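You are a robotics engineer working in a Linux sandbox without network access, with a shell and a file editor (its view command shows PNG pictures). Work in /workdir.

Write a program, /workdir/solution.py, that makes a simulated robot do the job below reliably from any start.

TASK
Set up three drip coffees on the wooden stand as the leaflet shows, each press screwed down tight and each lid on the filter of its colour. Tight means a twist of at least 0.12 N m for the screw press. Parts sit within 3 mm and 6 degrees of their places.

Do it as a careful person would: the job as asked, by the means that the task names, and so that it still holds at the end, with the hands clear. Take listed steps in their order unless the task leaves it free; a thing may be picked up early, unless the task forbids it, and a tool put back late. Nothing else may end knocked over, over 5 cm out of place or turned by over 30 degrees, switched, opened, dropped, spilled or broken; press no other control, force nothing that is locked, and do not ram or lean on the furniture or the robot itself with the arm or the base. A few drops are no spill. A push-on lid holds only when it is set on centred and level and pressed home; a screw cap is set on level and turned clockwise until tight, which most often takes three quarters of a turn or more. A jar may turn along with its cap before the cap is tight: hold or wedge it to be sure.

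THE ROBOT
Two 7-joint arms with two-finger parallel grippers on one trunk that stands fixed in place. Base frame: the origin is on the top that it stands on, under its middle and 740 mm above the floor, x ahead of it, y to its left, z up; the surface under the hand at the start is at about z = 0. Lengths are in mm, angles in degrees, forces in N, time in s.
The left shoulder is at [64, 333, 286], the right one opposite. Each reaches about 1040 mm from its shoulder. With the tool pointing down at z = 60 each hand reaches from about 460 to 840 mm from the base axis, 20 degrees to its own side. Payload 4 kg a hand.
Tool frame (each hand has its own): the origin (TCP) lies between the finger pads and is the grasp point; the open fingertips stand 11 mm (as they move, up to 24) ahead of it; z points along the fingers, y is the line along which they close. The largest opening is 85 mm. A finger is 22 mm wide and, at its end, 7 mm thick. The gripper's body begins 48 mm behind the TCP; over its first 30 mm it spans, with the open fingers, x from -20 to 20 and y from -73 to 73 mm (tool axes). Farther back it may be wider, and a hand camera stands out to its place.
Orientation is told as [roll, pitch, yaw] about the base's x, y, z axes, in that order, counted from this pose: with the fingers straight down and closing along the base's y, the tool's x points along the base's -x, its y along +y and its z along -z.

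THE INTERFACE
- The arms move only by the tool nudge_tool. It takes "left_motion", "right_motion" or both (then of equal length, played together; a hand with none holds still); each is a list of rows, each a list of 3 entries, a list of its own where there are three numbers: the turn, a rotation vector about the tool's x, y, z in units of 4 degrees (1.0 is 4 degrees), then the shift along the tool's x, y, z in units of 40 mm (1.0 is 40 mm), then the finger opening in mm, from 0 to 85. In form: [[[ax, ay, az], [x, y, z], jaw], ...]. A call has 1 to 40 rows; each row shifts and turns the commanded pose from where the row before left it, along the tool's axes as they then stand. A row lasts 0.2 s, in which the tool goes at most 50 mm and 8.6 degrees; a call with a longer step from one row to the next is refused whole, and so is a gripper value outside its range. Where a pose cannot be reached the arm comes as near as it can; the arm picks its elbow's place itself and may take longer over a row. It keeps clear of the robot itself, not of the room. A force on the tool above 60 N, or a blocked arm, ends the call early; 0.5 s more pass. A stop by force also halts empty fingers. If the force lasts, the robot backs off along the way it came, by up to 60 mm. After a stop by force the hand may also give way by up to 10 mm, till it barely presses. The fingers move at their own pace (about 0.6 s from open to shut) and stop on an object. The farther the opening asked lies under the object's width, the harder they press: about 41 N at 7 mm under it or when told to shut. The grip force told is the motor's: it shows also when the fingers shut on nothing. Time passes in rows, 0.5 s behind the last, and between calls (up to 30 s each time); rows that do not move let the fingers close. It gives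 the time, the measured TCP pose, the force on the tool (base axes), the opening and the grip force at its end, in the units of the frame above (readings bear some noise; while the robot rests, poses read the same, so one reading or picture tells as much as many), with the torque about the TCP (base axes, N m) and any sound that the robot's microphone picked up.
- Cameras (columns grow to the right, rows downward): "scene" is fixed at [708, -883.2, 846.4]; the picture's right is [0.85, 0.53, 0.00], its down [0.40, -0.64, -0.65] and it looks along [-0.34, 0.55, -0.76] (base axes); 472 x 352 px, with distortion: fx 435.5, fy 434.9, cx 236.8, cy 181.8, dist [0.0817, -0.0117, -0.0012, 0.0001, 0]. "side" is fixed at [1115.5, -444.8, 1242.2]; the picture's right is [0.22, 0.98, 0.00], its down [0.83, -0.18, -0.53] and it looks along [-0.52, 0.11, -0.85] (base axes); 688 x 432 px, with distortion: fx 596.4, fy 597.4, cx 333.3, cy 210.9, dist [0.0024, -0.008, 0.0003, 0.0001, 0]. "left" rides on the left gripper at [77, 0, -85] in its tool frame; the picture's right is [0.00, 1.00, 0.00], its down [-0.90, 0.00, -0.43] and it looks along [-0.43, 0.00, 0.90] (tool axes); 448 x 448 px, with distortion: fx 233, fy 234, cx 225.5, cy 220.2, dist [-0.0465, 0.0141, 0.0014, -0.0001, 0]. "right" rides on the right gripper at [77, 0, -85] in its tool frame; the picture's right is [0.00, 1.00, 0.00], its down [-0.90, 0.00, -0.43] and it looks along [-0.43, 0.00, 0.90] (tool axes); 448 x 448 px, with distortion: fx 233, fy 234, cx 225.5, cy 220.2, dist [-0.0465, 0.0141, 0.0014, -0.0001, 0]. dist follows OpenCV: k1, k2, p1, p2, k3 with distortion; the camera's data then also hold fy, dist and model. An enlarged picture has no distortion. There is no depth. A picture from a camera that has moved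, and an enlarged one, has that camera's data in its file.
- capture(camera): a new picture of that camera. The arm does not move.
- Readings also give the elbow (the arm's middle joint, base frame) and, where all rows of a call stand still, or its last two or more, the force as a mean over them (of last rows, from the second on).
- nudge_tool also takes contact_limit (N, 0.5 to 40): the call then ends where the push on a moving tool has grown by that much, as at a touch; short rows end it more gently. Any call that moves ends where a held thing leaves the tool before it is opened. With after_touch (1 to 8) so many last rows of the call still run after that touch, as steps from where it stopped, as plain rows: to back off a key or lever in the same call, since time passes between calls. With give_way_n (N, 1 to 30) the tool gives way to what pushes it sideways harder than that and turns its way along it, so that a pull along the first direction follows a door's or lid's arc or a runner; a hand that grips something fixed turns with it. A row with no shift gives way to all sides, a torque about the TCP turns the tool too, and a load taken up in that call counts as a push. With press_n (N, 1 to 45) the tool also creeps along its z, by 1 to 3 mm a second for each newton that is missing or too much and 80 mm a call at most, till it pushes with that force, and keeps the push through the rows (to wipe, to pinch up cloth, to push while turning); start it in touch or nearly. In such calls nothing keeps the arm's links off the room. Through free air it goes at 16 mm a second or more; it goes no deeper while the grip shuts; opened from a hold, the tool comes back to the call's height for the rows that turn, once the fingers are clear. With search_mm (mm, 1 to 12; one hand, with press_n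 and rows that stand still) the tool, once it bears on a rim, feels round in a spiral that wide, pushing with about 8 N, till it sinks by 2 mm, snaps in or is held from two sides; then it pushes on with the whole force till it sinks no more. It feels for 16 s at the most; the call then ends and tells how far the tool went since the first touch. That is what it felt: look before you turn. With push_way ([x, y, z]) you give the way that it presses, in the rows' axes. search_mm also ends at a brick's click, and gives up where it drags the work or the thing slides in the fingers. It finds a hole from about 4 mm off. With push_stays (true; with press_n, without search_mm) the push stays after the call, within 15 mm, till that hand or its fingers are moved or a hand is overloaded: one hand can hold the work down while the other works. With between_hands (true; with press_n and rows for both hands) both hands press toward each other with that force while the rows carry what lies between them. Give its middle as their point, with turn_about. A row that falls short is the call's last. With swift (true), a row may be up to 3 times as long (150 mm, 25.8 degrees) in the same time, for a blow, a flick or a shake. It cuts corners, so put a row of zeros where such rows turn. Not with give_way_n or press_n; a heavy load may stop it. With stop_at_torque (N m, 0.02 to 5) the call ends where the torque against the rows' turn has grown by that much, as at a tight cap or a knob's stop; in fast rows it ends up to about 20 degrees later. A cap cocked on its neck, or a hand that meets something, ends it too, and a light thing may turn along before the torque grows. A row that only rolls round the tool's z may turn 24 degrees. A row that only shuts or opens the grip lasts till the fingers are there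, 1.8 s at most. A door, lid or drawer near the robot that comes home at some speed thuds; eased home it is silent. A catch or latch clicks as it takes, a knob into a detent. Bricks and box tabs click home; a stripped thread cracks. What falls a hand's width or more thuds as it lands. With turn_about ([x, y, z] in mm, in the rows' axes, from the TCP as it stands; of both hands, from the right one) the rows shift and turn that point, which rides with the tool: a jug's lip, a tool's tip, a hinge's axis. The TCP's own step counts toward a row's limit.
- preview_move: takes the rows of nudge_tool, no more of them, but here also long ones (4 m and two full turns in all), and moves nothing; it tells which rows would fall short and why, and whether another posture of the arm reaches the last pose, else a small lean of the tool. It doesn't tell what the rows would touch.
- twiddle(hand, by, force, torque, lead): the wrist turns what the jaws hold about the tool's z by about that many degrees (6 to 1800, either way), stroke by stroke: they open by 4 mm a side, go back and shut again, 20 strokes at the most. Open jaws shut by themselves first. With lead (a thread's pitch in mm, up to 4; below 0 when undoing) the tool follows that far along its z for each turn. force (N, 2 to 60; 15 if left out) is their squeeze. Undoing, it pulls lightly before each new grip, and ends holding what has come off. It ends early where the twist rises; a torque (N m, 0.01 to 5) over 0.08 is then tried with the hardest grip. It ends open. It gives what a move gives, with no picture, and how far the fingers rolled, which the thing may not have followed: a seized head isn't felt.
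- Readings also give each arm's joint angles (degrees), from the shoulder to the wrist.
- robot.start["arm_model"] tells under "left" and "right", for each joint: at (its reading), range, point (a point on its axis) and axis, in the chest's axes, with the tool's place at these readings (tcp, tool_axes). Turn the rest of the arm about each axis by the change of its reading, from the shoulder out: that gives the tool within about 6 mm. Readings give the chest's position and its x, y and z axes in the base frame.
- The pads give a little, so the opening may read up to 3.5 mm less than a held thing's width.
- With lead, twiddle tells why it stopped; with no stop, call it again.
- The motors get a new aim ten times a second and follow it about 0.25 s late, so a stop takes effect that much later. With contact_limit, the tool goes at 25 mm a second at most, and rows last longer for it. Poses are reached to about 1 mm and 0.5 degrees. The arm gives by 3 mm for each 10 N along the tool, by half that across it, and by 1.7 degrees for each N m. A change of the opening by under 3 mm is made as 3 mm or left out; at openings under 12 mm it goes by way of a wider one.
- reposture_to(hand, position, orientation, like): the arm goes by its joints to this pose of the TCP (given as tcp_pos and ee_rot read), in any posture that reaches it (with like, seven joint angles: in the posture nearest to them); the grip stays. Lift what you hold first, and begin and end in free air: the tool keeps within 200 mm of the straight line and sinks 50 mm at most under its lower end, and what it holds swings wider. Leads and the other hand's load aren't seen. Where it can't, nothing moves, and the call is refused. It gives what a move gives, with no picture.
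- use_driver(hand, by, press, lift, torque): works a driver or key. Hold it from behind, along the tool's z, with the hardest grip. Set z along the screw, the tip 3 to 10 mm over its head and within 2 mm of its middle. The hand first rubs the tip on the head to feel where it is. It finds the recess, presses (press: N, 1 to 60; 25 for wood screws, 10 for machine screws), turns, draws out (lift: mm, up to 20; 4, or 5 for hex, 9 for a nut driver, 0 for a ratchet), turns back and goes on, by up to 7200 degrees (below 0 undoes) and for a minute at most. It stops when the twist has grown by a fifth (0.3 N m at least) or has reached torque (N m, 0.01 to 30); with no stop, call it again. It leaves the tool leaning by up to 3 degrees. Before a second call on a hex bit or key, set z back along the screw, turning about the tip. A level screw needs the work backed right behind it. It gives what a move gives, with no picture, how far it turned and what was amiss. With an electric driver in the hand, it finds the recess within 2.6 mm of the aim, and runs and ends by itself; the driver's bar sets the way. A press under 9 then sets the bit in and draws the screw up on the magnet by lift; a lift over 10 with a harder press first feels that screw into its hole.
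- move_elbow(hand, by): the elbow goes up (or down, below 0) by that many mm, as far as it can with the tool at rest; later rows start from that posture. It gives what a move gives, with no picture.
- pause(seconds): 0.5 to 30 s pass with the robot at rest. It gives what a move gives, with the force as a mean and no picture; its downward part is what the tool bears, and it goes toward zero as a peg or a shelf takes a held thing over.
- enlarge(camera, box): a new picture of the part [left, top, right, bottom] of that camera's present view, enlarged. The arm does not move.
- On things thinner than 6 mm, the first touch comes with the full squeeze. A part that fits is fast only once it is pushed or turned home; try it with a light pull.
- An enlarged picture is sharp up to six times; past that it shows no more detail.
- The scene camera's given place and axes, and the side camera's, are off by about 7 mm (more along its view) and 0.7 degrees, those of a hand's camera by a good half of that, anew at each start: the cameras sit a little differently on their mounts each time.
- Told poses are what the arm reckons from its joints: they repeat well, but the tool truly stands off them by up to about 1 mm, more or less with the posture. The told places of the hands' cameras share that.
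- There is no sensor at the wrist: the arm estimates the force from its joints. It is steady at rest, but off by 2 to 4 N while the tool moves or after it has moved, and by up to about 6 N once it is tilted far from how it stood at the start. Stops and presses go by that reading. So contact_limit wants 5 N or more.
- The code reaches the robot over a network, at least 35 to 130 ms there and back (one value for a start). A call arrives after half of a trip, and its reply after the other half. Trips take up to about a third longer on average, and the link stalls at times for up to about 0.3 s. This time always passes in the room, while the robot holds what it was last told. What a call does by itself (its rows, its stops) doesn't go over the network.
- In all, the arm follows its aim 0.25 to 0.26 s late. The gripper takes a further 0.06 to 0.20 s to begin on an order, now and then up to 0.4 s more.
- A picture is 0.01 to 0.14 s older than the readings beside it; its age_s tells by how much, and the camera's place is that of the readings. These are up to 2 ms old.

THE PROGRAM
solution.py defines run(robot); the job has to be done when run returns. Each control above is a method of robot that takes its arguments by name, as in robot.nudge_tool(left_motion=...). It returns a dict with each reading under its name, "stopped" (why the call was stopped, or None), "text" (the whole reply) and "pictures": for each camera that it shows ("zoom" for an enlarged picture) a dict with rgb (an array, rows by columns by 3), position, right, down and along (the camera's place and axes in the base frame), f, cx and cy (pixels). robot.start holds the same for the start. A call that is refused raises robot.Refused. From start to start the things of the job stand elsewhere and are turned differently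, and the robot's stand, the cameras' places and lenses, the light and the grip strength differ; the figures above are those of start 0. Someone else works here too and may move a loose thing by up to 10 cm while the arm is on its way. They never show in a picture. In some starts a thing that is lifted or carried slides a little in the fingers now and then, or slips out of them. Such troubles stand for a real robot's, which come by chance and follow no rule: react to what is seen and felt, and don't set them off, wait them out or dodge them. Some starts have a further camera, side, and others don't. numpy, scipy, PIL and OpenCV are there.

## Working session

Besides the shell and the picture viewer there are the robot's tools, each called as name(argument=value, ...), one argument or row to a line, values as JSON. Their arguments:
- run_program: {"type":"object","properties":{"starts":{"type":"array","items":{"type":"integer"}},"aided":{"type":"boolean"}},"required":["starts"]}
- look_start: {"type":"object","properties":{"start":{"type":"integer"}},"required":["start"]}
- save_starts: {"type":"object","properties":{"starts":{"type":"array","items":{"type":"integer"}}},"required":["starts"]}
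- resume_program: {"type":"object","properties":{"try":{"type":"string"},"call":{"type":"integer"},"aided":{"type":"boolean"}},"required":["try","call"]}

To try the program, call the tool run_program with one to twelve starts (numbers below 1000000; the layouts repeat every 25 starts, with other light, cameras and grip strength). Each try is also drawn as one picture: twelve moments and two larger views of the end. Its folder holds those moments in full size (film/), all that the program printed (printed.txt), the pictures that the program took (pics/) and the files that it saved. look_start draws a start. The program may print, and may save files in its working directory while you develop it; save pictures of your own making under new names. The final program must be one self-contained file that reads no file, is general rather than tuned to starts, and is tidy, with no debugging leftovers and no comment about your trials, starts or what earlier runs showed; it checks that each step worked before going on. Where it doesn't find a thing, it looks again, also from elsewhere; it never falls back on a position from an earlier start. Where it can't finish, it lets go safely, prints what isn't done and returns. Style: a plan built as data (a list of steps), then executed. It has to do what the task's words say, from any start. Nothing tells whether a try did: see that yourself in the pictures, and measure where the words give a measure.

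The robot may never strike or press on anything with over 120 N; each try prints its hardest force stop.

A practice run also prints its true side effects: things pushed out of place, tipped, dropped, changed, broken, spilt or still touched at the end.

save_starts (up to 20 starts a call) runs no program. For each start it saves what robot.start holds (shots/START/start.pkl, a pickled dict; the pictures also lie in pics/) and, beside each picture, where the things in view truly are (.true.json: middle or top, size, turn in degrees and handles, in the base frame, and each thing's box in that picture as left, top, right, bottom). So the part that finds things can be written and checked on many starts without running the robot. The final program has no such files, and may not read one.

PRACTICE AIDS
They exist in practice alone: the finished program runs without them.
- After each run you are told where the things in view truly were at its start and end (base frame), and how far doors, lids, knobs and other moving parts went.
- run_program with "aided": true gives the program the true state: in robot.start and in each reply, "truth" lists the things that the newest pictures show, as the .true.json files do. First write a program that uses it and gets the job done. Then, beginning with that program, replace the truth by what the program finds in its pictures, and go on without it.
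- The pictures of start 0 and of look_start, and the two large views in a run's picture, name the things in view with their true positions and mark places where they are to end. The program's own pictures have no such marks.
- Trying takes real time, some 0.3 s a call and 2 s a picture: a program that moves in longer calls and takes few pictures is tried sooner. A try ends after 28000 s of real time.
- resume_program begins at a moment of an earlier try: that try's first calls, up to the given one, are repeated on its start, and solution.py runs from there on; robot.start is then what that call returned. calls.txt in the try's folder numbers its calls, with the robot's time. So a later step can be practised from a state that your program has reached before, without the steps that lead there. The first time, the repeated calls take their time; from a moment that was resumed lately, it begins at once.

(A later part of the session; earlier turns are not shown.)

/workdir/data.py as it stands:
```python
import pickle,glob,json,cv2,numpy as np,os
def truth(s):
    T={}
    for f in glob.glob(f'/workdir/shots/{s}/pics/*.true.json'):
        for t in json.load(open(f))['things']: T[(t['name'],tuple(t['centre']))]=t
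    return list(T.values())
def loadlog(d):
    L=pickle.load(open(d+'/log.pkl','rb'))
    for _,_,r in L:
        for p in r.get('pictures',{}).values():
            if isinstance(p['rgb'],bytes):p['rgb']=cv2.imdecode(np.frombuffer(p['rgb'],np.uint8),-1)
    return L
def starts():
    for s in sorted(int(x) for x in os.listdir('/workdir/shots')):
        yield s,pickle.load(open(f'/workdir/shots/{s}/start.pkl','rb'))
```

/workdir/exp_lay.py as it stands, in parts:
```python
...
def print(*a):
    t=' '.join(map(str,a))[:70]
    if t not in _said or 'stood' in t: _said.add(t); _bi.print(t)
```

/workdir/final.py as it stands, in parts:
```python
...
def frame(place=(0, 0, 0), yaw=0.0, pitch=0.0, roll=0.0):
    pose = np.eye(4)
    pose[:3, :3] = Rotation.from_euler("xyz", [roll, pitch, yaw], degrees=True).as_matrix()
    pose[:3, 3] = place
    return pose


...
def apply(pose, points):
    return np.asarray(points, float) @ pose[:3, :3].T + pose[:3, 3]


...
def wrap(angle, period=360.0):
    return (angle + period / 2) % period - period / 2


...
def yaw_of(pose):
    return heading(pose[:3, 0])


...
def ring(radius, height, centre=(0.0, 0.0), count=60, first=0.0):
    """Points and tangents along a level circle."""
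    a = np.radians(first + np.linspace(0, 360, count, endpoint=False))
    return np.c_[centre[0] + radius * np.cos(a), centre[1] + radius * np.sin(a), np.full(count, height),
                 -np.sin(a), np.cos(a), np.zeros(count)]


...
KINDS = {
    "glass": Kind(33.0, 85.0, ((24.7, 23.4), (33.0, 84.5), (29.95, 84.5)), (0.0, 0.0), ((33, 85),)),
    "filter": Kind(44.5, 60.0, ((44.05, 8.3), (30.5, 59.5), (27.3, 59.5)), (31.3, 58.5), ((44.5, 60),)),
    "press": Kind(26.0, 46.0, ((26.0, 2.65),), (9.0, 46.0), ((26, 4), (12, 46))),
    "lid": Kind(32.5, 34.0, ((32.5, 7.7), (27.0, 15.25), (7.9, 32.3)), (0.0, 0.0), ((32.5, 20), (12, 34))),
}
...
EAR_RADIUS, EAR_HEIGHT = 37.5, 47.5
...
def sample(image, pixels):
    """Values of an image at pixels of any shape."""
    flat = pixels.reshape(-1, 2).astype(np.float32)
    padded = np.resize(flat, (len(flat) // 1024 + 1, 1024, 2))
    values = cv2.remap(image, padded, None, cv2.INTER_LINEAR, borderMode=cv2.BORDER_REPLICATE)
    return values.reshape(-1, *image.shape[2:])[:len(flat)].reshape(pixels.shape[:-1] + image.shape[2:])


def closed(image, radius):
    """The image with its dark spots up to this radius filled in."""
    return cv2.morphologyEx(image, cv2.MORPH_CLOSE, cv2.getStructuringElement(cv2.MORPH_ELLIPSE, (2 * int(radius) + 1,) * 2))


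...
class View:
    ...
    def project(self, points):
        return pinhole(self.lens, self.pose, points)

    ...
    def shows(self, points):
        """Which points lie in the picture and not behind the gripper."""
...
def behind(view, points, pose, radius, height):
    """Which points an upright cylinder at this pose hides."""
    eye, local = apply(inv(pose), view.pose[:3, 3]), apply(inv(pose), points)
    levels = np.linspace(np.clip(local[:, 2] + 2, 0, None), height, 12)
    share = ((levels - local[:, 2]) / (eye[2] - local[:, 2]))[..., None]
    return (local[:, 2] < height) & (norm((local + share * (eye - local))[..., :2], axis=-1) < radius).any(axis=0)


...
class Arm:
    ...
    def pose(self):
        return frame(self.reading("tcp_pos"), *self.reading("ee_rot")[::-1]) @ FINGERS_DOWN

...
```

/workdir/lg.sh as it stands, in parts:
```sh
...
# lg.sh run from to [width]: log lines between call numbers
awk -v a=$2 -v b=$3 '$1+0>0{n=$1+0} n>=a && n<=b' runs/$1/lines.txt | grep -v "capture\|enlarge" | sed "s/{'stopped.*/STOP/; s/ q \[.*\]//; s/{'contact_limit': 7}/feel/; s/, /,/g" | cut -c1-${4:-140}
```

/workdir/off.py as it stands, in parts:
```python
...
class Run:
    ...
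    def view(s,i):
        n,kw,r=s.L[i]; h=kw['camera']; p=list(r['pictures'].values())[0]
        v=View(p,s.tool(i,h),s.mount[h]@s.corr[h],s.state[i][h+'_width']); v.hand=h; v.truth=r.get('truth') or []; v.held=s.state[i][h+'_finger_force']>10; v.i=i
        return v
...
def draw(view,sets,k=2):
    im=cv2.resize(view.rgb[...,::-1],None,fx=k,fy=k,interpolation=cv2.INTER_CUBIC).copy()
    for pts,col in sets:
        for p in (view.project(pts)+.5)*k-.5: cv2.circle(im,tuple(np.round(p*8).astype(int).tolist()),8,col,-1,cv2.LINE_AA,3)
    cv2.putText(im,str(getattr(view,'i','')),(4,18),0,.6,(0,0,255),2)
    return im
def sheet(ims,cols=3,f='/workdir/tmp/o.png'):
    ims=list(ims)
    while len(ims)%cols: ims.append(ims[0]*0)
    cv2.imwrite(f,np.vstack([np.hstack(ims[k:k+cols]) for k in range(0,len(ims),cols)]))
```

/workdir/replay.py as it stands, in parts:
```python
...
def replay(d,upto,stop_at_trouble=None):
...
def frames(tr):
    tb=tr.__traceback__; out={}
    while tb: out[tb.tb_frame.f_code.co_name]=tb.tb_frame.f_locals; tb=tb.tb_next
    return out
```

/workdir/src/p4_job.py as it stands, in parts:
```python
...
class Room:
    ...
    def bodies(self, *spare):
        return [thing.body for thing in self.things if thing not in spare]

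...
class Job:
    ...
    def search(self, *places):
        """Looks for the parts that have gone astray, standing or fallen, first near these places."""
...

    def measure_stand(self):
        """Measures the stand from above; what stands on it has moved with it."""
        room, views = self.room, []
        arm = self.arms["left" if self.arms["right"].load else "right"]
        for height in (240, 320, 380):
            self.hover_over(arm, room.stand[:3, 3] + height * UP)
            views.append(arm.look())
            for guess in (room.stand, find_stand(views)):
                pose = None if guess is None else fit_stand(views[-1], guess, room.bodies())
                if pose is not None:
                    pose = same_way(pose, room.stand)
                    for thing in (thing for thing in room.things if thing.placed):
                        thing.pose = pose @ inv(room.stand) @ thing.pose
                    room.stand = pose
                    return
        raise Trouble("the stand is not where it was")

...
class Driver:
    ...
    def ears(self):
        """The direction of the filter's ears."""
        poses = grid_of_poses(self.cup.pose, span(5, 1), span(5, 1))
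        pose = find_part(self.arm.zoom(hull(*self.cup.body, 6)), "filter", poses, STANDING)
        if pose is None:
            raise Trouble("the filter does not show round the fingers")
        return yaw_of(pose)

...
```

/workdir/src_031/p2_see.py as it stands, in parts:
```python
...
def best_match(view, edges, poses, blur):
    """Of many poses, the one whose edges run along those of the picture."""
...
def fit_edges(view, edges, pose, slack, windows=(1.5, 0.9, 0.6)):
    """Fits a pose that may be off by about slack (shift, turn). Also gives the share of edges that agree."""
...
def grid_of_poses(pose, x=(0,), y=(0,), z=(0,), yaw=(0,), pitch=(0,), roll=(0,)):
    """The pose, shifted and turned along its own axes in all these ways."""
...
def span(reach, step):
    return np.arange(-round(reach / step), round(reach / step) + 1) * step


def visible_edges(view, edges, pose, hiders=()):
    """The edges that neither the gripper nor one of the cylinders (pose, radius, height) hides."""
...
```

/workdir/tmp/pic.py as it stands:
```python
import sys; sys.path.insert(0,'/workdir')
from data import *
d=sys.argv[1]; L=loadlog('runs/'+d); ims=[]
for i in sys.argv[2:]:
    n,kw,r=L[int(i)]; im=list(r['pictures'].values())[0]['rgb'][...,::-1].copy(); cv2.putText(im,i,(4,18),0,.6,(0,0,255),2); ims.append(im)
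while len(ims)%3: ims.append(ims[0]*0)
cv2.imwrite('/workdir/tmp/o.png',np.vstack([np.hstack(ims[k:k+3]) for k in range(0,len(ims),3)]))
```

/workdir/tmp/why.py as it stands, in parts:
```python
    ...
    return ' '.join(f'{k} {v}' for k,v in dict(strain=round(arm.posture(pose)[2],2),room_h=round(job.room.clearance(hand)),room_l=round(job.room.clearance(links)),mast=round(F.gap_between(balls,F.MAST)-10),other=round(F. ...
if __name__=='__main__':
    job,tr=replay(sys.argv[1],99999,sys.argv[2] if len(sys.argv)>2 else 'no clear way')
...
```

```bash
cd /workdir && grep -n "set_in_place ('press', 2)" runs/031_start109/lines.txt | head -2; awk "/set_in_place \('press', 2\)/{f=1} f" runs/031_start109/lines.txt | grep -v "^[0-9]* capture" | sed "s/{'stopped.*/STOP/; s/ q \[.*\]//; s/{'contact_limit': 7}/feel/; s/, /,/g" | grep -v "^[0-9]* nudge\|identify" | cut -c1-150 | head -150
```

```text
1918:### set_in_place ('press', 2) cpu 87
1962:### set_in_place ('press', 2) cpu 97
### set_in_place ('press',2) cpu 87
  # choose left press [219.9,-328.7,0.0] yaw -24 tilt 0.0 w 6.8 polar [-80. 651.  58.  56.   8.   0.]
1672 enlarge {'camera': 'left','box': [0,280,76,356]} 
  # locate lid [184.4,59.6,-3.0] yaw 0 tilt 1.0 agree 0.12
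1673 enlarge {'camera': 'left','box': [326,173,448,295]} 
  # locate press [78.4,-533.4,-1.3] yaw -0 tilt 1.7 agree 0.21
  # locate glass [87.3,-526.6,-6.3] yaw 0 tilt 2.3 agree 0.12
1674 enlarge {'camera': 'left','box': [0,164,86,250]} 
  # locate lid [324.1,-79.9,-5.4] yaw 0 tilt 1.0 agree 0.15
1675 enlarge {'camera': 'left','box': [191,162,265,236]} 
  # locate press [227.2,-328.2,0.1] yaw -24 tilt 0.1 agree 1.00 TRUE [228.0,-328.0] z0.0 yaw -24.0 tilt 0
  # locate_holes [227.2,-328.1,-0.2] yaw -24 tilt 0.1 n 39 TRUE [228.0,-328.0] z0.0 yaw -24.0 tilt 0
1678 enlarge {'camera': 'left','box': [180,186,284,290]} 
  # locate press [227.9,-327.9,0.0] yaw -24 tilt 0.1 agree 1.00 TRUE [228.0,-328.0] z0.0 yaw -24.0 tilt 0
  # locate_holes [227.9,-327.9,-0.2] yaw -24 tilt 0.1 n 39 TRUE [228.0,-328.0] z0.0 yaw -24.0 tilt 0
1686 enlarge {'camera': 'left','box': [136,0,330,194]} 
  # locate filter [375.1,-290.0,93.8] yaw 93 tilt 1.7 agree 0.22 TRUE [373.0,-293.0] z89.0 yaw 92.0 tilt 0
### TROUBLE the teal filter is not where it was
### recover  cpu 92
  # fit_stand None
  # fit_stand None
  # fit_stand None
### TROUBLE the stand is not where it was
### set_in_place ('press',2) cpu 97
### TROUBLE the left arm was stopped: stopped in row 25 (left hand): the held thing left the tool; the commanded pose is now the measured one
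### recover  cpu 97
1712 enlarge {'camera': 'right','box': [55,167,129,241]} 
  # locate lid [239.7,-245.6,11.4] yaw -0 tilt 1.7 agree 0.19
1713 enlarge {'camera': 'right','box': [40,212,114,286]} 
  # locate lid [225.8,-343.4,-4.9] yaw -0 tilt 0.3 agree 0.19
1714 enlarge {'camera': 'right','box': [0,108,84,192]} 
  # locate lid [107.1,-206.0,4.2] yaw 0 tilt 2.3 agree 0.24
1715 enlarge {'camera': 'right','box': [104,283,178,357]} 
  # locate lid [374.4,-473.2,-6.0] yaw -0 tilt 4.0 agree 0.19
1716 enlarge {'camera': 'right','box': [348,214,448,314]} 
  # locate press [869.0,-104.2,11.9] yaw 0 tilt 0.4 agree 0.25
  # locate glass [836.0,-106.0,0.0] yaw 0 tilt 0.0 agree 0.00
1717 move_ r 0 {'hand': 'right','by': 300} t 2563.1 [416.1,-109.5,280.3] [-0.1,0.1,-68.2] F [0.9,-2.5,1.7] Tz -0.11 w 85.0 0.0 
1722 enlarge {'camera': 'right','box': [111,0,331,220]} 
  # find_fallen press at [ 100. -508.] None
1724 enlarge {'camera': 'right','box': [185,101,277,193]} 
  # locate press [74.2,-525.2,-14.2] yaw -0 tilt 0.1 agree 0.15
  # locate glass [70.5,-529.3,-16.8] yaw 0 tilt 0.4 agree 0.09
1729 enlarge {'camera': 'left','box': [115,0,345,230]} 
  # find_fallen press at [264. -74.] None
1731 enlarge {'camera': 'left','box': [354,214,448,308]} 
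  # locate press [55.2,-29.0,39.8] yaw 0 tilt 13.2 agree 0.21
  # locate glass [34.7,-27.5,1.5] yaw -0 tilt 0.6 agree 0.21
1732 enlarge {'camera': 'left','box': [0,181,148,329]} 
  # locate press [388.4,149.9,0.2] yaw 0 tilt 3.7 agree 0.25
  # locate glass [385.4,142.5,-2.8] yaw 0 tilt 0.4 agree 0.12
1733 enlarge {'camera': 'left','box': [270,0,448,178]} 
  # locate press [173.8,-202.3,-9.6] yaw -0 tilt 2.3 agree 0.30
  # locate glass [192.7,-196.0,14.2] yaw 0 tilt 1.6 agree 0.27
1738 enlarge {'camera': 'right','box': [111,0,331,220]} 
  # find_fallen press at [ 744. -126.] None
1743 enlarge {'camera': 'right','box': [342,202,416,276]} 
  # locate lid [87.6,-177.0,3.9] yaw -0 tilt 1.4 agree 0.18
1748 enlarge {'camera': 'left','box': [116,0,346,230]} 
  # find_fallen press at [436. 316.] None
1752 enlarge {'camera': 'left','box': [116,0,344,228]} 
  # find_fallen press at [402. 222.] None
1758 enlarge {'camera': 'right','box': [167,50,275,158]} 
  # locate_holes [381.6,-289.4,124.1] yaw 69 tilt 0.0 n 1
1764 enlarge {'camera': 'left','box': [354,145,428,219]} 
  # locate press [150.6,-188.2,1.2] yaw 0 tilt 1.0 agree 0.31
  # locate glass [168.9,-172.3,-13.2] yaw 0 tilt 1.9 agree 0.14
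1765 enlarge {'camera': 'left','box': [365,52,439,126]} 
  # locate press [261.7,-302.1,1.8] yaw -0 tilt 5.1 agree 0.38
  # locate glass [268.4,-281.8,5.9] yaw -0 tilt 0.2 agree 0.16
1766 enlarge {'camera': 'left','box': [361,0,435,74]} 
  # locate lid [349.5,-375.3,-5.7] yaw -0 tilt 2.1 agree 0.13
1767 enlarge {'camera': 'left','box': [63,203,137,277]} 
  # locate press [463.1,282.7,0.5] yaw -0 tilt 0.2 agree 0.15
  # locate glass [448.6,254.1,-1.4] yaw -0 tilt 1.1 agree 0.09
1771 enlarge {'camera': 'left','box': [291,313,365,387]} 
  # locate press [-29.6,64.0,7.8] yaw -0 tilt 0.8 agree 0.39
  # locate glass [-19.3,56.3,0.8] yaw -0 tilt 2.9 agree 0.21
1774 enlarge {'camera': 'left','box': [115,0,343,228]} 
  # find_fallen press at [-26.  66.] None
1776 enlarge {'camera': 'left','box': [23,0,183,160]} 
  # locate press [-47.4,-42.7,0.3] yaw 0 tilt 2.4 agree 0.42
  # locate glass [-47.3,-38.1,-0.0] yaw 0 tilt 0.8 agree 0.32
1782 enlarge {'camera': 'right','box': [250,250,324,324]} 
  # locate lid [333.4,-314.8,7.8] yaw -0 tilt 2.5 agree 0.19
1783 enlarge {'camera': 'right','box': [129,287,203,361]} 
  # locate filter [137.6,-146.8,3.1] yaw 0 tilt 0.8 agree 0.20
1784 enlarge {'camera': 'right','box': [114,300,188,374]} 
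  # locate lid [74.2,-142.5,-12.0] yaw -0 tilt 3.4 agree 0.23
1790 enlarge {'camera': 'right','box': [111,0,331,220]} 
  # find_fallen press at [ 350. -780.] None
1792 enlarge {'camera': 'right','box': [230,257,336,363]} 
  # locate press [165.7,-627.8,11.1] yaw 0 tilt 7.9 agree 0.29
  # locate glass [173.3,-633.5,-3.5] yaw 0 tilt 1.6 agree 0.16
1793 enlarge {'camera': 'right','box': [204,89,298,183]} 
  # locate press [313.1,-775.6,4.2] yaw 0 tilt 0.0 agree 0.18
  # locate glass [315.9,-777.0,-5.6] yaw 0 tilt 0.7 agree 0.11
1794 enlarge {'camera': 'right','box': [217,191,333,307]} 
  # locate press [235.2,-697.5,11.4] yaw -0 tilt 0.5 agree 0.21
  # locate glass [239.3,-699.8,2.7] yaw -0 tilt 1.1 agree 0.10
1797 enlarge {'camera': 'right','box': [113,0,333,220]} 
  # find_fallen press at [ 684. -780.] None
1799 enlarge {'camera': 'right','box': [0,0,302,302]} 
  # locate press [830.3,-663.5,12.7] yaw -0 tilt 0.8 agree 0.29
  # locate glass [824.0,-666.0,0.0] yaw 0 tilt 0.0 agree 0.00
1808 enlarge {'camera': 'right','box': [112,0,332,220]} 
  # find_fallen press at [ 122. -554.] None
1810 enlarge {'camera': 'right','box': [169,190,249,270]} 
  # locate press [23.9,-485.6,13.3] yaw -0 tilt 0.4 agree 0.27
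  # locate glass [26.6,-486.0,0.5] yaw 0 tilt 3.3 agree 0.12
1811 enlarge {'camera': 'right','box': [150,261,224,335]} 
  # locate press [-44.8,-416.6,12.3] yaw 0 tilt 0.9 agree 0.29
  # locate glass [-36.6,-421.4,1.3] yaw 0 tilt 1.1 agree 0.10
1812 enlarge {'camera': 'right','box': [171,75,305,209]} 
  # locate press [89.1,-558.1,-11.7] yaw 0 tilt 0.1 agree 0.20
  # locate glass [91.5,-557.1,-10.7] yaw -0 tilt 0.7 agree 0.13
1813 enlarge {'camera': 'right','box': [29,197,153,321]} 
  # locate press [57.7,-351.3,0.5] yaw -0 tilt 0.2 agree 0.23
  # locate glass [62.1,-367.2,0.5] yaw -0 tilt 0.2 agree 0.09
1814 enlarge {'camera': 'right','box': [280,98,448,266]} 
  # locate press [-25.4,-691.1,-6.4] yaw 0 tilt 5.0 agree 0.32
  # locate glass [-19.4,-685.0,-17.2] yaw -0 tilt 0.5 agree 0.17
1817 enlarge {'camera': 'right','box': [109,0,333,224]} 
  # find_fallen press at [ 200. -632.] None
1819 enlarge {'camera': 'right','box': [182,46,328,192]} 
  # locate press [171.0,-632.4,14.1] yaw 0 tilt 0.0 agree 0.17
  # locate glass [171.7,-630.9,10.6] yaw -0 tilt 0.7 agree 0.07
1820 enlarge {'camera': 'right','box': [193,304,291,402]} 
  # locate press [33.6,-340.5,0.2] yaw -0 tilt 0.0 agree 0.19
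  # locate glass [48.0,-366.0,0.0] yaw 0 tilt 0.0 agree 0.00
1821 enlarge {'camera': 'right','box': [150,0,448,298]} 
  # locate press [34.8,-768.0,-20.5] yaw -0 tilt 4.1 agree 0.42
  # locate glass [60.0,-750.0,0.0] yaw 0 tilt 0.0 agree 0.00
1822 enlarge {'camera': 'right','box': [225,166,345,286]} 
  # locate press [100.1,-561.7,12.1] yaw 0 tilt 0.6 agree 0.25
  # locate glass [100.0,-561.9,-10.2] yaw -0 tilt 0.6 agree 0.15
1823 enlarge {'camera': 'right','box': [254,75,448,269]} 
  # locate press [-33.0,-682.5,-7.9] yaw -0 tilt 4.8 agree 0.29
  # locate glass [-11.9,-681.1,-2.6] yaw -0 tilt 0.3 agree 0.33
1826 enlarge {'camera': 'right','box': [109,0,331,222]} 
  # find_fallen press at [ 278. -270.] None
1833 enlarge {'camera': 'left','box': [161,263,235,337]} 
  # locate press [368.4,230.5,-9.8] yaw -0 tilt 2.1 agree 0.33
  # locate glass [368.3,227.0,-12.6] yaw 0 tilt 0.6 agree 0.13
1834 enlarge {'camera': 'left','box': [140,237,214,311]} 
  # locate press [430.7,241.3,-12.9] yaw 0 tilt 0.3 agree 0.23
  # locate glass [439.6,233.6,-2.7] yaw 0 tilt 1.0 agree 0.16
1837 enlarge {'camera': 'left','box': [120,0,346,226]} 
  # find_fallen press at [334. 366.] None
1841 enlarge {'camera': 'left','box': [114,0,344,230]} 
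```

```bash
cd /workdir && awk "/set_in_place \('press', 2\)/{f=1} f" runs/031_start109/lines.txt | sed "s/{'stopped.*/STOP/; s/ q \[.*\]//; s/{'contact_limit': 7}/feel/; s/, /,/g" | grep "##\|choose\|fit_stand\|TRUE.*z89\|find_fallen.*TRUE" | cut -c1-150 | sed -n 2,75p; grep -n -B3 "fit_stand None" runs/031_start109/lines.txt | head -14 | cut -c1-120
```

```text
  # choose left press [219.9,-328.7,0.0] yaw -24 tilt 0.0 w 6.8 polar [-80. 651.  58.  56.   8.   0.]
  # locate filter [375.1,-290.0,93.8] yaw 93 tilt 1.7 agree 0.22 TRUE [373.0,-293.0] z89.0 yaw 92.0 tilt 0
### TROUBLE the teal filter is not where it was
### recover  cpu 92
  # fit_stand None
  # fit_stand None
  # fit_stand None
### TROUBLE the stand is not where it was
### set_in_place ('press',2) cpu 97
### TROUBLE the left arm was stopped: stopped in row 25 (left hand): the held thing left the tool; the commanded pose is now the measured one
### recover  cpu 97
### set_in_place ('press',2) cpu 190
### TROUBLE no loose press is to be seen
### recover  cpu 190
  # find_fallen press at [264. -72.] [270.1,-72.9,16.5] yaw -3 tilt 111.2 TRUE [271.0,-73.0] z-24.0 yaw 75.0 tilt 111
### set_in_place ('press',2) cpu 194
## stand_up press [291.6,-73.8,24.8] yaw -3 tilt 111.2
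  # choose_side_grasp right press polar [ 31. 477.  32. -34. -34.   0.] -> [-12. 504.  32. -78. -34.  -0.] [552.4,-261.4,24.3] yaw -90 tilt 111.2 of 1
### TROUBLE the press had to be laid down elsewhere first
### recover  cpu 198
  # find_fallen press at [ 554. -238.] [554.7,-242.9,18.2] yaw -87 tilt 112.6 TRUE [555.0,-242.0] z-24.0 yaw -11.0 tilt 110
### set_in_place ('press',2) cpu 204
## stand_up press [555.7,-264.1,27.1] yaw -87 tilt 112.6
  # choose_side_grasp right press polar [ 32. 572.  33.  61. -48.  -0.] -> [ -4. 429.  28.  64.  25.   0.] [554.7,-242.9,18.0] yaw 60 tilt 40.0 of 101
### TROUBLE the right arm finds no clear way
### recover  cpu 241
### set_in_place ('press',2) cpu 241
## stand_up press [555.7,-264.1,27.1] yaw -87 tilt 112.6
  # choose_side_grasp left press polar [-39. 629.  34. -48.  38.   0.] -> [-50. 472.  27.  20. -35.   0.] [205.2,59.0,18.0] yaw 150 tilt 40.0 of 40
  # choose right press [204.5,58.7,0.0] yaw 150 tilt 0.0 w 6.8 polar [ 70. 415.  56.  80.   0.   0.]
  # locate filter [375.5,-290.9,85.0] yaw 93 tilt 0.6 agree 0.23 TRUE [373.0,-293.0] z89.0 yaw 92.0 tilt 0
### TROUBLE the teal filter is not where it was
### recover  cpu 270
  # fit_stand None
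  # fit_stand None
  # fit_stand None
### TROUBLE the stand is not where it was
### set_in_place ('press',2) cpu 275
  # locate filter [376.5,-294.4,89.0] yaw 93 tilt 0.7 agree 0.23 TRUE [373.0,-293.0] z89.0 yaw 92.0 tilt 0
### TROUBLE the teal filter is not where it was
### recover  cpu 276
  # fit_stand None
  # fit_stand None
  # fit_stand None
### TROUBLE the stand is not where it was
### set_in_place ('press',2) cpu 281
  # locate filter [374.7,-291.5,93.3] yaw 93 tilt 0.6 agree 0.22 TRUE [373.0,-293.0] z89.0 yaw 92.0 tilt 0
### TROUBLE the teal filter is not where it was
### recover  cpu 281
  # fit_stand None
  # fit_stand None
  # fit_stand None
### TROUBLE the stand is not where it was
### set_in_place ('press',2) cpu 286
  # choose right press [205.7,57.7,0.0] yaw 95 tilt 0.0 w 6.8 polar [ 69. 414.  56.  26.   0.   0.]
  # locate filter [375.2,-290.5,85.9] yaw 93 tilt 0.5 agree 0.24 TRUE [373.0,-293.0] z89.0 yaw 92.0 tilt 0
### TROUBLE the teal filter is not where it was
### recover  cpu 289
  # fit_stand None
  # fit_stand None
  # fit_stand None
### TROUBLE the stand is not where it was
### set_in_place ('press',2) cpu 295
  # locate filter [376.7,-294.1,89.0] yaw 93 tilt 0.8 agree 0.23 TRUE [373.0,-293.0] z89.0 yaw 92.0 tilt 0
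### TROUBLE the teal filter is not where it was
### recover  cpu 295
  # fit_stand None
  # fit_stand None
  # fit_stand None
### TROUBLE the stand is not where it was
### put_back  cpu 300
### TROUBLE the right arm finds no clear way
### set_in_place ('lid',0) cpu 302
  # locate filter [211.9,-130.0,88.9] yaw -45 tilt 0.1 agree 0.88 TRUE [212.0,-130.0] z89.0 yaw 134.0 tilt 0
1951-1690 nudge l 1  t 2521.7 [333.1, 231.4, 369.7] [0.0, 0.2, 159.8] F [-1.9, 0.1, -1.2] Tz 0.05 w 7.0 22.1 q [8, 0, 0]
1952-1692 nudge r 19  t 2526.4 [297.9, -208.8, 240.0] [0.3, -0.2, -153.2] F [2.0, -2.4, 2.0] Tz -0.31 w 19.9 0.1 q [-87,
1953-1693 capture {'camera': 'right'} 
1954:  # fit_stand None
1955-1695 nudge r 4  t 2529.7 [298.0, -209.4, 320.1] [0.3, -0.2, -153.3] F [0.4, -1.0, 1.5] Tz -0.24 w 19.9 0.1 q [-65, 
1956-1696 capture {'camera': 'right'} 
1957:  # fit_stand None
1958-1698 nudge r 3  t 2532.8 [297.4, -209.6, 379.6] [-0.2, 0.0, -152.8] F [1.5, -1.0, 0.9] Tz -0.3 w 19.9 0.1 q [-59, -
1959-1699 capture {'camera': 'right'} 
1960:  # fit_stand None
--
2650-2275 nudge r 33  t 3186.8 [159.9, -602.4, 371.5] [0.1, 0.0, 109.9] F [0.7, -2.4, 1.2] Tz -0.23 w 6.6 22.6 q [66, 21
2651-2277 nudge l 20  t 3191.8 [298.1, -209.6, 239.9] [0.1, 0.0, 113.9] F [-0.3, 2.5, -0.8] Tz -0.18 w 85.0 0.1 q [4, -2
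2652-2278 capture {'camera': 'left'} 
```

```bash
cd /workdir && python3 tmp/pic.py 031_start109 1693 1696 1699 2278 1686 1699; python3 - <<'E'
import sys; sys.path.insert(0,'/workdir')
from replay import *
job,tr=replay('031_start109',99999,'the stand is not')
fr=frames(tr); L=fr['measure_stand']; room=job.room
print(room.stand[:3,3],F.yaw_of(room.stand))
for v in L['views']:
    e=F.visible_edges(v,F.STAND_EDGES,room.stand,room.bodies())
    rough=F.best_match(v, e[::2], F.grid_of_poses(room.stand, F.span(20, 2), F.span(20, 2), yaw=F.span(6, 1)), 1.2)
    p,a=F.fit_edges(v, e, rough, np.array([20, 20, 0.5, 0.1, 0.1, 5]), (4, 2.5, 2.5))
    print(len(e),p[:3,3],F.yaw_of(p),a)
E
sed -n 262,300p src/p2_see.py
```

```text
set filter 3 in place: the left arm was stopped: stopped in row 4 (left hand): the held thing left the tool; the commanded pose is now the measured one
set press 2 in place: the right arm was stopped: stopped in row 4 (right hand): the held thing left the tool; the commanded pose is now the measured one
screw press 2 tight: the press takes a twist of only 0.08 N m
screw press 2 tight: the press takes a twist of only -0.04 N m
screw press 2 tight: the press takes a twist of only 0.02 N m
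screw press 2 tight: the press takes a twist of only -0.03 N m
screw press 2 tight: the press takes a twist of only -0.00 N m
screw press 2 tight: the press takes a twist of only 0.01 N m
screw press 2 tight: the press takes a twist of only -0.01 N m
screw press 2 tight: the press takes a twist of only -0.00 N m
screw press 2 tight: the press takes a twist of only 0.06 N m
screw press 2 tight: the press takes a twist of only 0.01 N m
set press 3 in place: the teal filter is not where it was
stopped at 1699 trouble
[ 297.57800062 -209.59713243    0.        ] -44.029453945591634
30 [ 293.26555212 -208.1092067    -1.14490748] -47.311732550110676 0.5666666666666667
32 [ 293.59449723 -207.27407515   -1.22909222] -47.65289600303246 0.53125
33 [ 291.88576896 -210.27111322   -2.18068627] -45.63098452699703 0.8787878787878788
    profile = sample(view.lab, pixels[:, None] + normals[:, None] * steps[:, None])
    slope = norm(profile[:, 2:] - profile[:, :-2], axis=2)
    peak, each = slope.argmax(axis=1), np.arange(len(edges))
    good = (peak > 0) & (peak < slope.shape[1] - 1) & (slope[each, peak] > 1.5)
    peak = np.clip(peak, 1, slope.shape[1] - 2)
    before, top, after = (slope[each, peak + k] for k in (-1, 0, 1))
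    offset = steps[peak + 1] + 0.25 * (before - after) / np.minimum(before - 2 * top + after, -1e-6)
    return edges[good, :3], (pixels + normals * offset[:, None])[good], normals[good]


def misfit(view, camera, pose, found):
    """How far found edges lie off the model, in mm."""
    points, pixels, normals = found
    return ((pinhole(view.lens, camera, apply(pose, points)) - pixels) * normals).sum(axis=1) / view.scale(pose[:3, 3])


def fit_edges(view, edges, pose, slack, windows=(1.5, 0.9, 0.6)):
    """Fits a pose that may be off by about slack (shift, turn). Also gives the share of edges that agree."""
    move, grain = np.zeros(6), max(0.2, 0.5 / view.scale(pose[:3, 3]))
    for window in windows:
        found = find_edges(view, edges, pose @ small_move(move), window)
        move = least_squares(
            lambda six: np.r_[misfit(view, view.pose, pose @ small_move(six), found), 0.3 * six / slack],
            move, loss="soft_l1" if window > 1 else "cauchy", f_scale=grain, x_scale=slack, max_nfev=15).x
    pose = pose @ small_move(move)
    return pose, np.sum(abs(misfit(view, view.pose, pose, found)) < 1.5 * grain) / max(len(edges), 1)


def grid_of_poses(pose, x=(0,), y=(0,), z=(0,), yaw=(0,), pitch=(0,), roll=(0,)):
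    """The pose, shifted and turned along its own axes in all these ways."""
    values = np.array(list(itertools.product(x, y, z, yaw, pitch, roll)), float)
    moves = np.tile(np.eye(4), (len(values), 1, 1))
    moves[:, :3, :3] = Rotation.from_euler("ZYX", values[:, 3:], degrees=True).as_matrix()
    moves[:, :3, 3] = values[:, :3]
    return pose @ moves


def span(reach, step):
    return np.arange(-round(reach / step), round(reach / step) + 1) * step
```

View /workdir/tmp/o.png

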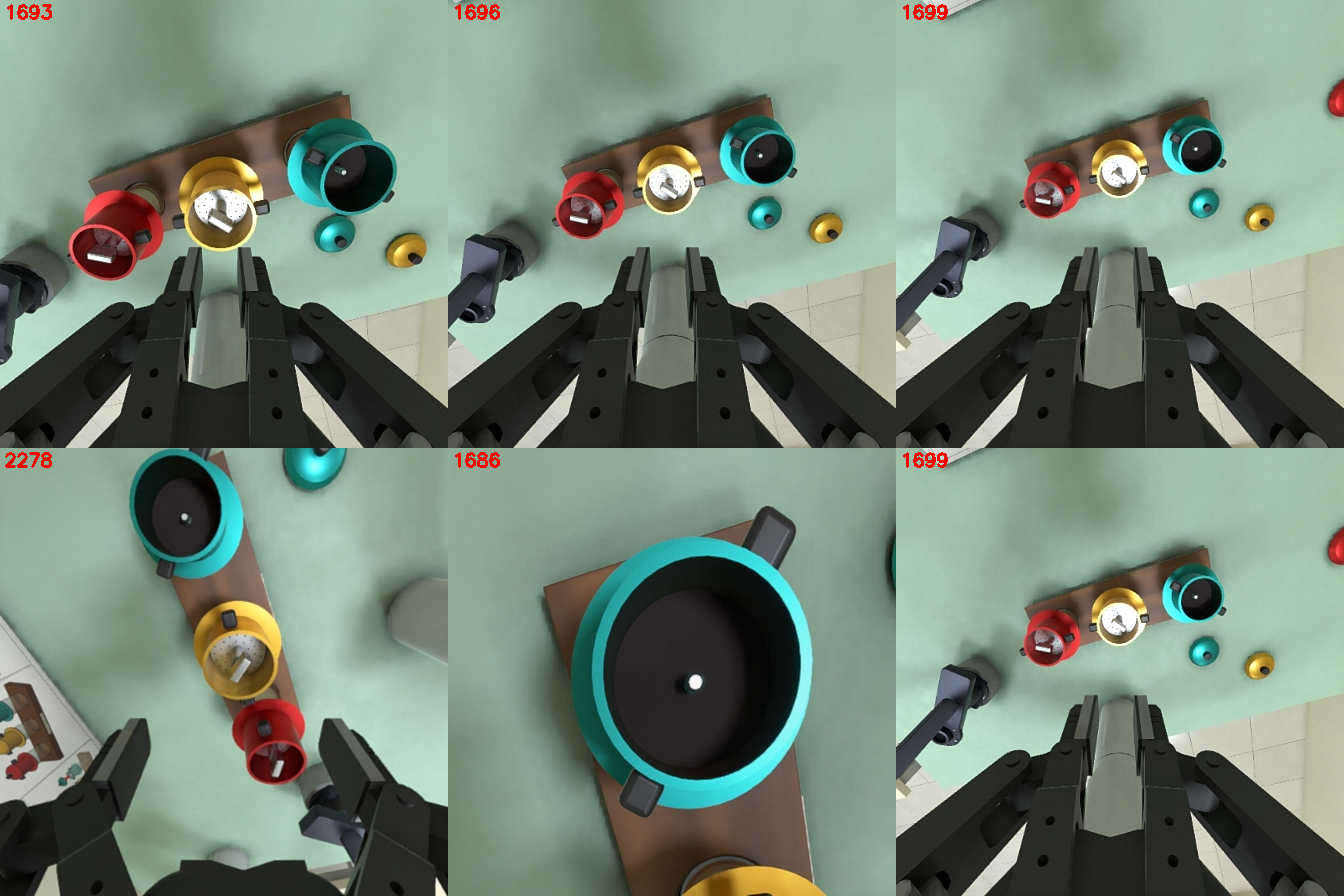

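```bash
cd /workdir && grep -n -B8 "does not show round" runs/031_start111/lines.txt | cut -c1-170; grep -h "ear_turn" runs/031_*/lines.txt | python3 -c "
import sys,re
import numpy as np
e=[]
for l in sys.stdin:
    m=re.search(r'ear_turn (\S+) TRUE .* yaw (\S+) tilt (\d+)',l)
    if m and int(m[3])<5: e.append((float(m[1])-float(m[2])+90)%180-90)
e=np.array(e); print(len(e),np.isnan(e).sum(),np.sort(abs(e[~np.isnan(e)]))[-15:], np.nanstd(e[abs(e)<5]))"
```

```text
462-358 nudge r 10  t 564.1 [279.1, -123.9, 184.9] [-0.4, 0.2, -48.7] F [-0.4, 0.4, 0.9] Tz 0.04 w 19.9 0.0 q [-106, 55, 19] 
463-359 nudge r 4 {'contact_limit': 7} t 565.5 [279.5, -124.2, 166.0] [-0.5, 0.2, -48.9] F [-0.4, -0.9, 1.2] Tz 0.12 w 19.9 0.1 q [-103, 57, 17] 
464-360 nudge r 1  t 566.4 [279.4, -124.2, 165.9] [-0.1, -0.1, -48.9] F [-0.4, -0.5, 1.0] Tz 0.11 w 6.6 33.5 q [-103, 58, 17] 
465-361 nudge r 5 {'press_n': 10.0} t 567.9 [279.9, -123.4, 165.7] [-0.1, 0.0, -54.4] F [-0.6, 0.2, 7.8] Tz 0.1 w 6.6 33.4 q [-102, 57, 13] 
466-362 enlarge {'camera': 'right', 'box': [123, 142, 317, 336]} 
467-  # locate filter [279.9,-123.7,89.9] yaw -106 tilt 0.1 agree 0.99 TRUE [280.0, -124.0] z89.0 yaw -30.0 tilt 0
468-  # ear_turn nan TRUE [280.0, -124.0] z89.0 yaw -30.0 tilt 0
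469-363 nudge r 3  t 569.6 [279.6, -125.1, 186.4] [0.0, 0.0, -54.4] F [-0.6, 0.4, 0.2] Tz 0.04 w 19.9 0.0 q [-104, 54, 14] 
470:### TROUBLE the filter does not show round the fingers
600 1 [ 2.2  2.2  2.2  2.4  2.4  2.6  2.8  2.9  3.   3.   3.1  3.1  3.5 39.2
 44.5] 0.700838441730037
```

```bash
cd /workdir && python3 - <<'E'
import re,glob
for f in sorted(glob.glob('runs/031_*/lines.txt')):
    for l in open(f):
        m=re.match(r'(\d+) enlarge',l)
        if m: n=int(m[1])
        m=re.search(r'ear_turn (\S+) TRUE .* yaw (\S+) tilt (\d+)',l)
        if m and int(m[3])<5:
            e=(float(m[1])-float(m[2])+90)%180-90
            if not abs(e)<3: print(f,n,round(e,1))
E
cat tmp/ears.py
```

```text
runs/031_start103/lines.txt 67 -3.5
runs/031_start106/lines.txt 575 -3.1
runs/031_start108/lines.txt 12 39.2
runs/031_start109/lines.txt 938 3.0
runs/031_start109/lines.txt 1253 44.5
runs/031_start109/lines.txt 1569 3.1
runs/031_start111/lines.txt 353 -3.0
runs/031_start111/lines.txt 362 nan
import sys; sys.path.insert(0,'/workdir')
from off import *
import final as F
cases=[]
for d in sys.argv[1:]:
  R=Run(d)
  for i in R.zooms():
    v=R.view(i)
    for t in v.truth:
        if kind_of(t['name'])!='filter' or t['foot_top_z'][0] not in(88,89,0): continue
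        P=level(true_pose(t),89 if t['foot_top_z'][0] else 0)
        if norm(v.project(apply(P,[0,0,30]))-224)>60 or v.scale(P[:3,3])<2 or abs(v.opening-60)<3: continue
        p,a=locate(v,'filter',grid_of_poses(P,span(3,1),span(3,1)),STANDING)
        cases.append((v,p,a,t['yaw'],v.held and apart(P,v.tool)<8))
print(len(cases),'agree when gripped',np.percentile([c[2] for c in cases if c[4]],[0,10,50]).round(2))
for H in(47,47.5,48,48.5):
    F.EAR_HEIGHT=H; e=[]
    for v,p,a,y,g in cases:
        try: e.append(wrap(yaw_of(p)+ear_turn(v,p)-y,180))
        except TypeError: e.append(99)
    e=np.array(e); g=np.array([c[4] for c in cases])
    print(H,'grip',np.percentile(abs(e[g]),[50,90,100]).round(1),'free',np.percentile(abs(e[~g]),[50,90,100]).round(1))
    if H==47.5: worst=np.argsort(-abs(e))[:6]; print(e[worst].round(1)); sheet([draw(cases[k][0],[(apply(cases[k][1],ring(37.5,H,count=120)[:,:3])[cases[k][0].shows(apply(cases[k][1],ring(37.5,H,count=120)[:,:3]))],(0,0,255))],1) for k in worst])
```

```bash
cd /workdir && python3 - <<'E'
from off import *
ims=[]
for d,i in (('031_start108',12),('031_start109',1253),('031_start111',362)):
    v=Run(d).view(i); ims.append(v)
sheet([v.rgb[...,::-1].copy() for v in ims]+[np.dstack([v.masks['black']*255]*3).astype(np.uint8) for v in ims])
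E
```

```text
(no output)
```

View /workdir/tmp/o.png

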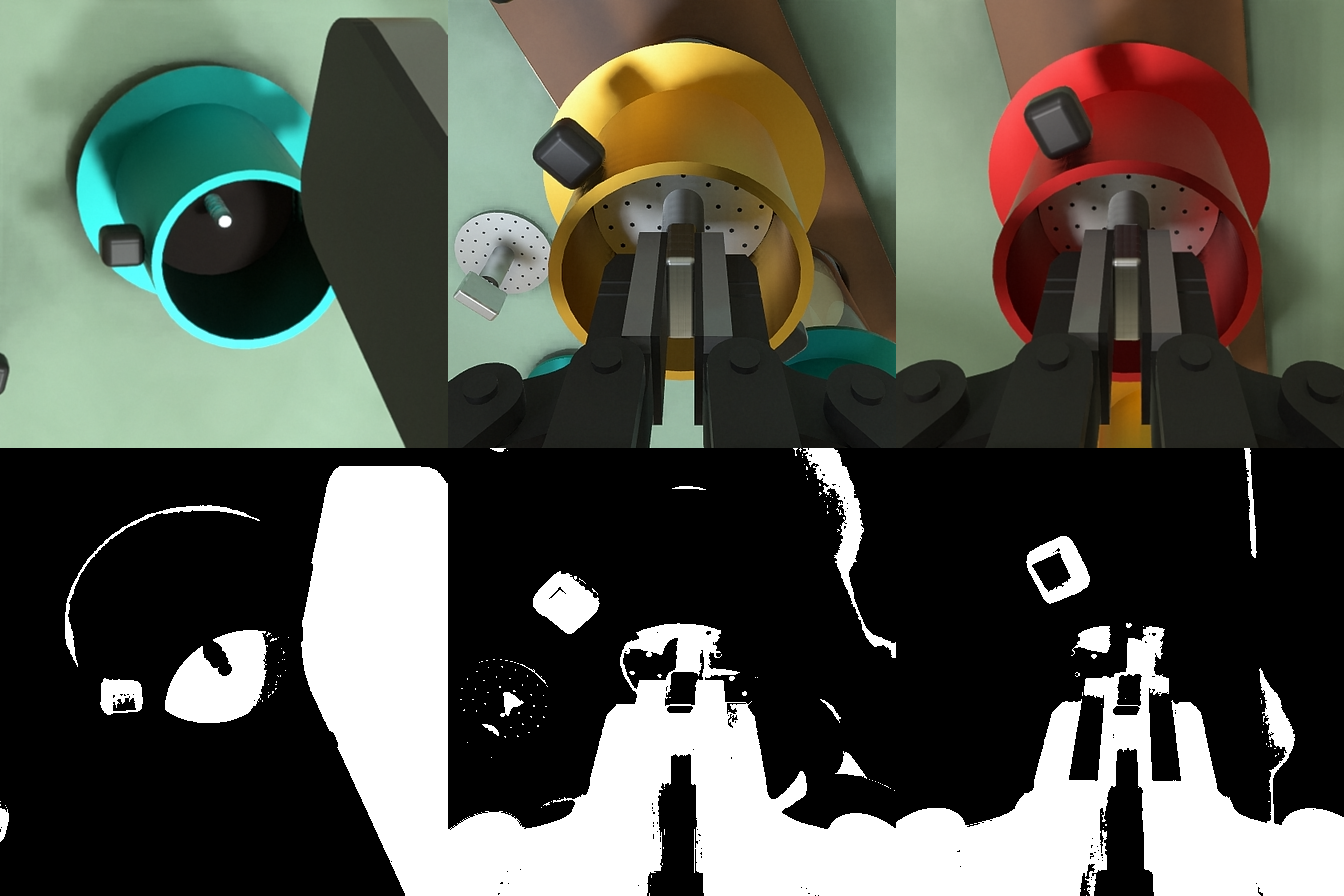

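```bash
cd /workdir && cat > tmp/ears2.py <<'E'
import sys,pickle,os; sys.path.insert(0,'/workdir')
from off import *
cases=[]
for d in sys.argv[1:]:
  R=Run(d); n=None
  for l in open(R.d+'/lines.txt'):
    m=re.match(r'(\d+) enlarge',l)
    if m: n=int(m[1])
    m=re.search(r'locate filter \[(\S+),(\S+),(\S+)\] yaw (\S+) tilt (\S+) agree (\S+) TRUE .* yaw (\S+) tilt (\d+)',l)
    if m and float(m[6])>.55 and int(m[8])<3 and float(m[5])<2 and n:
        v=R.view(n)
        if abs(v.opening-60)<3: continue
        v.masks={'black':v.masks['black'].astype(np.uint8)}; v.lab=None; v.truth=None; v.lens={k:x for k,x in v.lens.items() if k!='rgb'}
        v.rgb=cv2.imencode('.jpg',v.rgb)[1]
        v.masks['black']=np.packbits(v.masks['black'])
        cases.append((d,n,v,frame([float(m[k]) for k in(1,2,3)],float(m[4])),float(m[7])))
pickle.dump(cases,open('/workdir/tmp/ears.pkl','wb')); print(len(cases))
E
time python3 tmp/ears2.py $(ls runs | grep "^031_\|^027_")
```

```text
1182
real	0m50.008s
user	0m49.409s
sys	0m1.548s
```

```bash
cd /workdir && cat > tmp/ears3.py <<'E'
import sys,pickle; sys.path.insert(0,'/workdir')
from off import *
cases=pickle.load(open('/workdir/tmp/ears.pkl','rb'))
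for d,n,v,p,y in cases:
    v.rgb=cv2.imdecode(v.rgb,1); v.masks['black']=np.unpackbits(v.masks['black']).reshape(448,448).astype(np.float32)
def new(view, pose, R=8, grow=1.5):
    scale=view.scale(pose[:3,3])
    black = view.masks["black"]
    gripper = 1-closed(1-black, R*scale)
    gripper = cv2.dilate(gripper,np.ones((2*int(grow*scale)+1,)*2))
    black = closed(black*(1-gripper), 4 * scale)
    points = apply(pose, np.vstack([ring(radius, EAR_HEIGHT, count=360)[:, :3] for radius in EAR_RADIUS + span(3, 1.5)]))
    shown = (view.shows(points) & ~behind(view, points, pose, *KINDS["filter"].core) & (sample(gripper,view.project(points))<.5)).reshape(-1, 360)
    dark, shown = (shown * sample(black, view.project(points)).reshape(-1, 360)).mean(axis=0), shown.mean(axis=0)
    off = abs(wrap(np.arange(360) - np.arange(360)[:, None]))
    peak = (((off < 9) - 0.5 * ((off > 14) & (off < 24))) @ dark).reshape(2, 180).sum(axis=0).argmax()
    ears = off[[peak, peak + 180]] < 18
    weights = dark * ears[ears @ shown > (ears @ shown).max() - 1].sum(axis=0)
    if weights.sum() < 7:
        return None
    return wrap(peak + weights @ wrap(np.arange(360) - peak, 180) / weights.sum(), 180)
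def test(f,name):
    e=[]
    for d,n,v,p,y in cases:
        r=f(v,p); e.append(999 if r is None else wrap(yaw_of(p)+r-y,180))
    e=np.array(e); a=abs(e); print(name,'None',(e==999).sum(),'gross',((a>6)&(a<999)).sum(),'>3',((a>3)&(a<=6)).sum(),'sd',e[a<6].std().round(2),[(cases[k][0][4:],cases[k][1],round(e[k])) for k in np.where(a>6)[0]][:8],flush=True)
    return e
if __name__=='__main__':
    test(ear_turn,'old'); test(new,'new')
E
time python3 tmp/ears3.py
```

```text
old None 7 gross 47 >3 68 sd 1.35 [('start51', 8, 8), ('start51', 13, 999), ('start51', 45, 6), ('start51', 51, 6), ('start52', 10, -6), ('start52', 11, -8), ('start52', 40, 7), ('start52', 52, 7)]
new None 147 gross 50 >3 69 sd 1.48 [('start50', 169, 999), ('start50', 186, 999), ('start50', 193, 999), ('start50', 249, 999), ('start50', 266, 999), ('start50', 380, 999), ('start50', 422, 999), ('start50', 589, 999)]
real	1m55.197s
user	1m48.835s
sys	0m6.352s
```

```bash
cd /workdir && cat > tmp/ears4.py <<'E'
import sys; sys.path.insert(0,'/workdir/tmp')
from ears3 import *
import ears3
ears3.cases[:]=[c for c in cases if c[1]>110]
e=test(ear_turn,'old')
ims=[]
for k in np.argsort(-abs(e))[:6]:
    d,n,v,pose,y=ears3.cases[k]
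    black = closed(v.masks["black"], 4 * v.scale(pose[:3, 3]))
    points = apply(pose, np.vstack([ring(radius, EAR_HEIGHT, count=180)[:, :3] for radius in EAR_RADIUS + span(3, 1.5)]))
    sh=v.shows(points) & ~behind(v, points, pose, *KINDS["filter"].core); dk=sample(black,v.project(points))>.5
    ims.append(draw(v,[(points[sh&~dk],(0,255,0)),(points[sh&dk],(0,0,255))],1)); print(d,n,e[k])
sheet(ims)
E
python3 tmp/ears4.py
```

```text
old None 1 gross 1 >3 4 sd 0.71 [('start109', 1253, 44), ('start111', 362, 999)]
031_start111 362 999.0
031_start109 1253 44.39937689256715
027_start60 621 3.794446821870764
027_start57 533 -3.2883834560022933
031_start106 575 -3.263502903893709
031_start111 353 -3.1407190233221627
```

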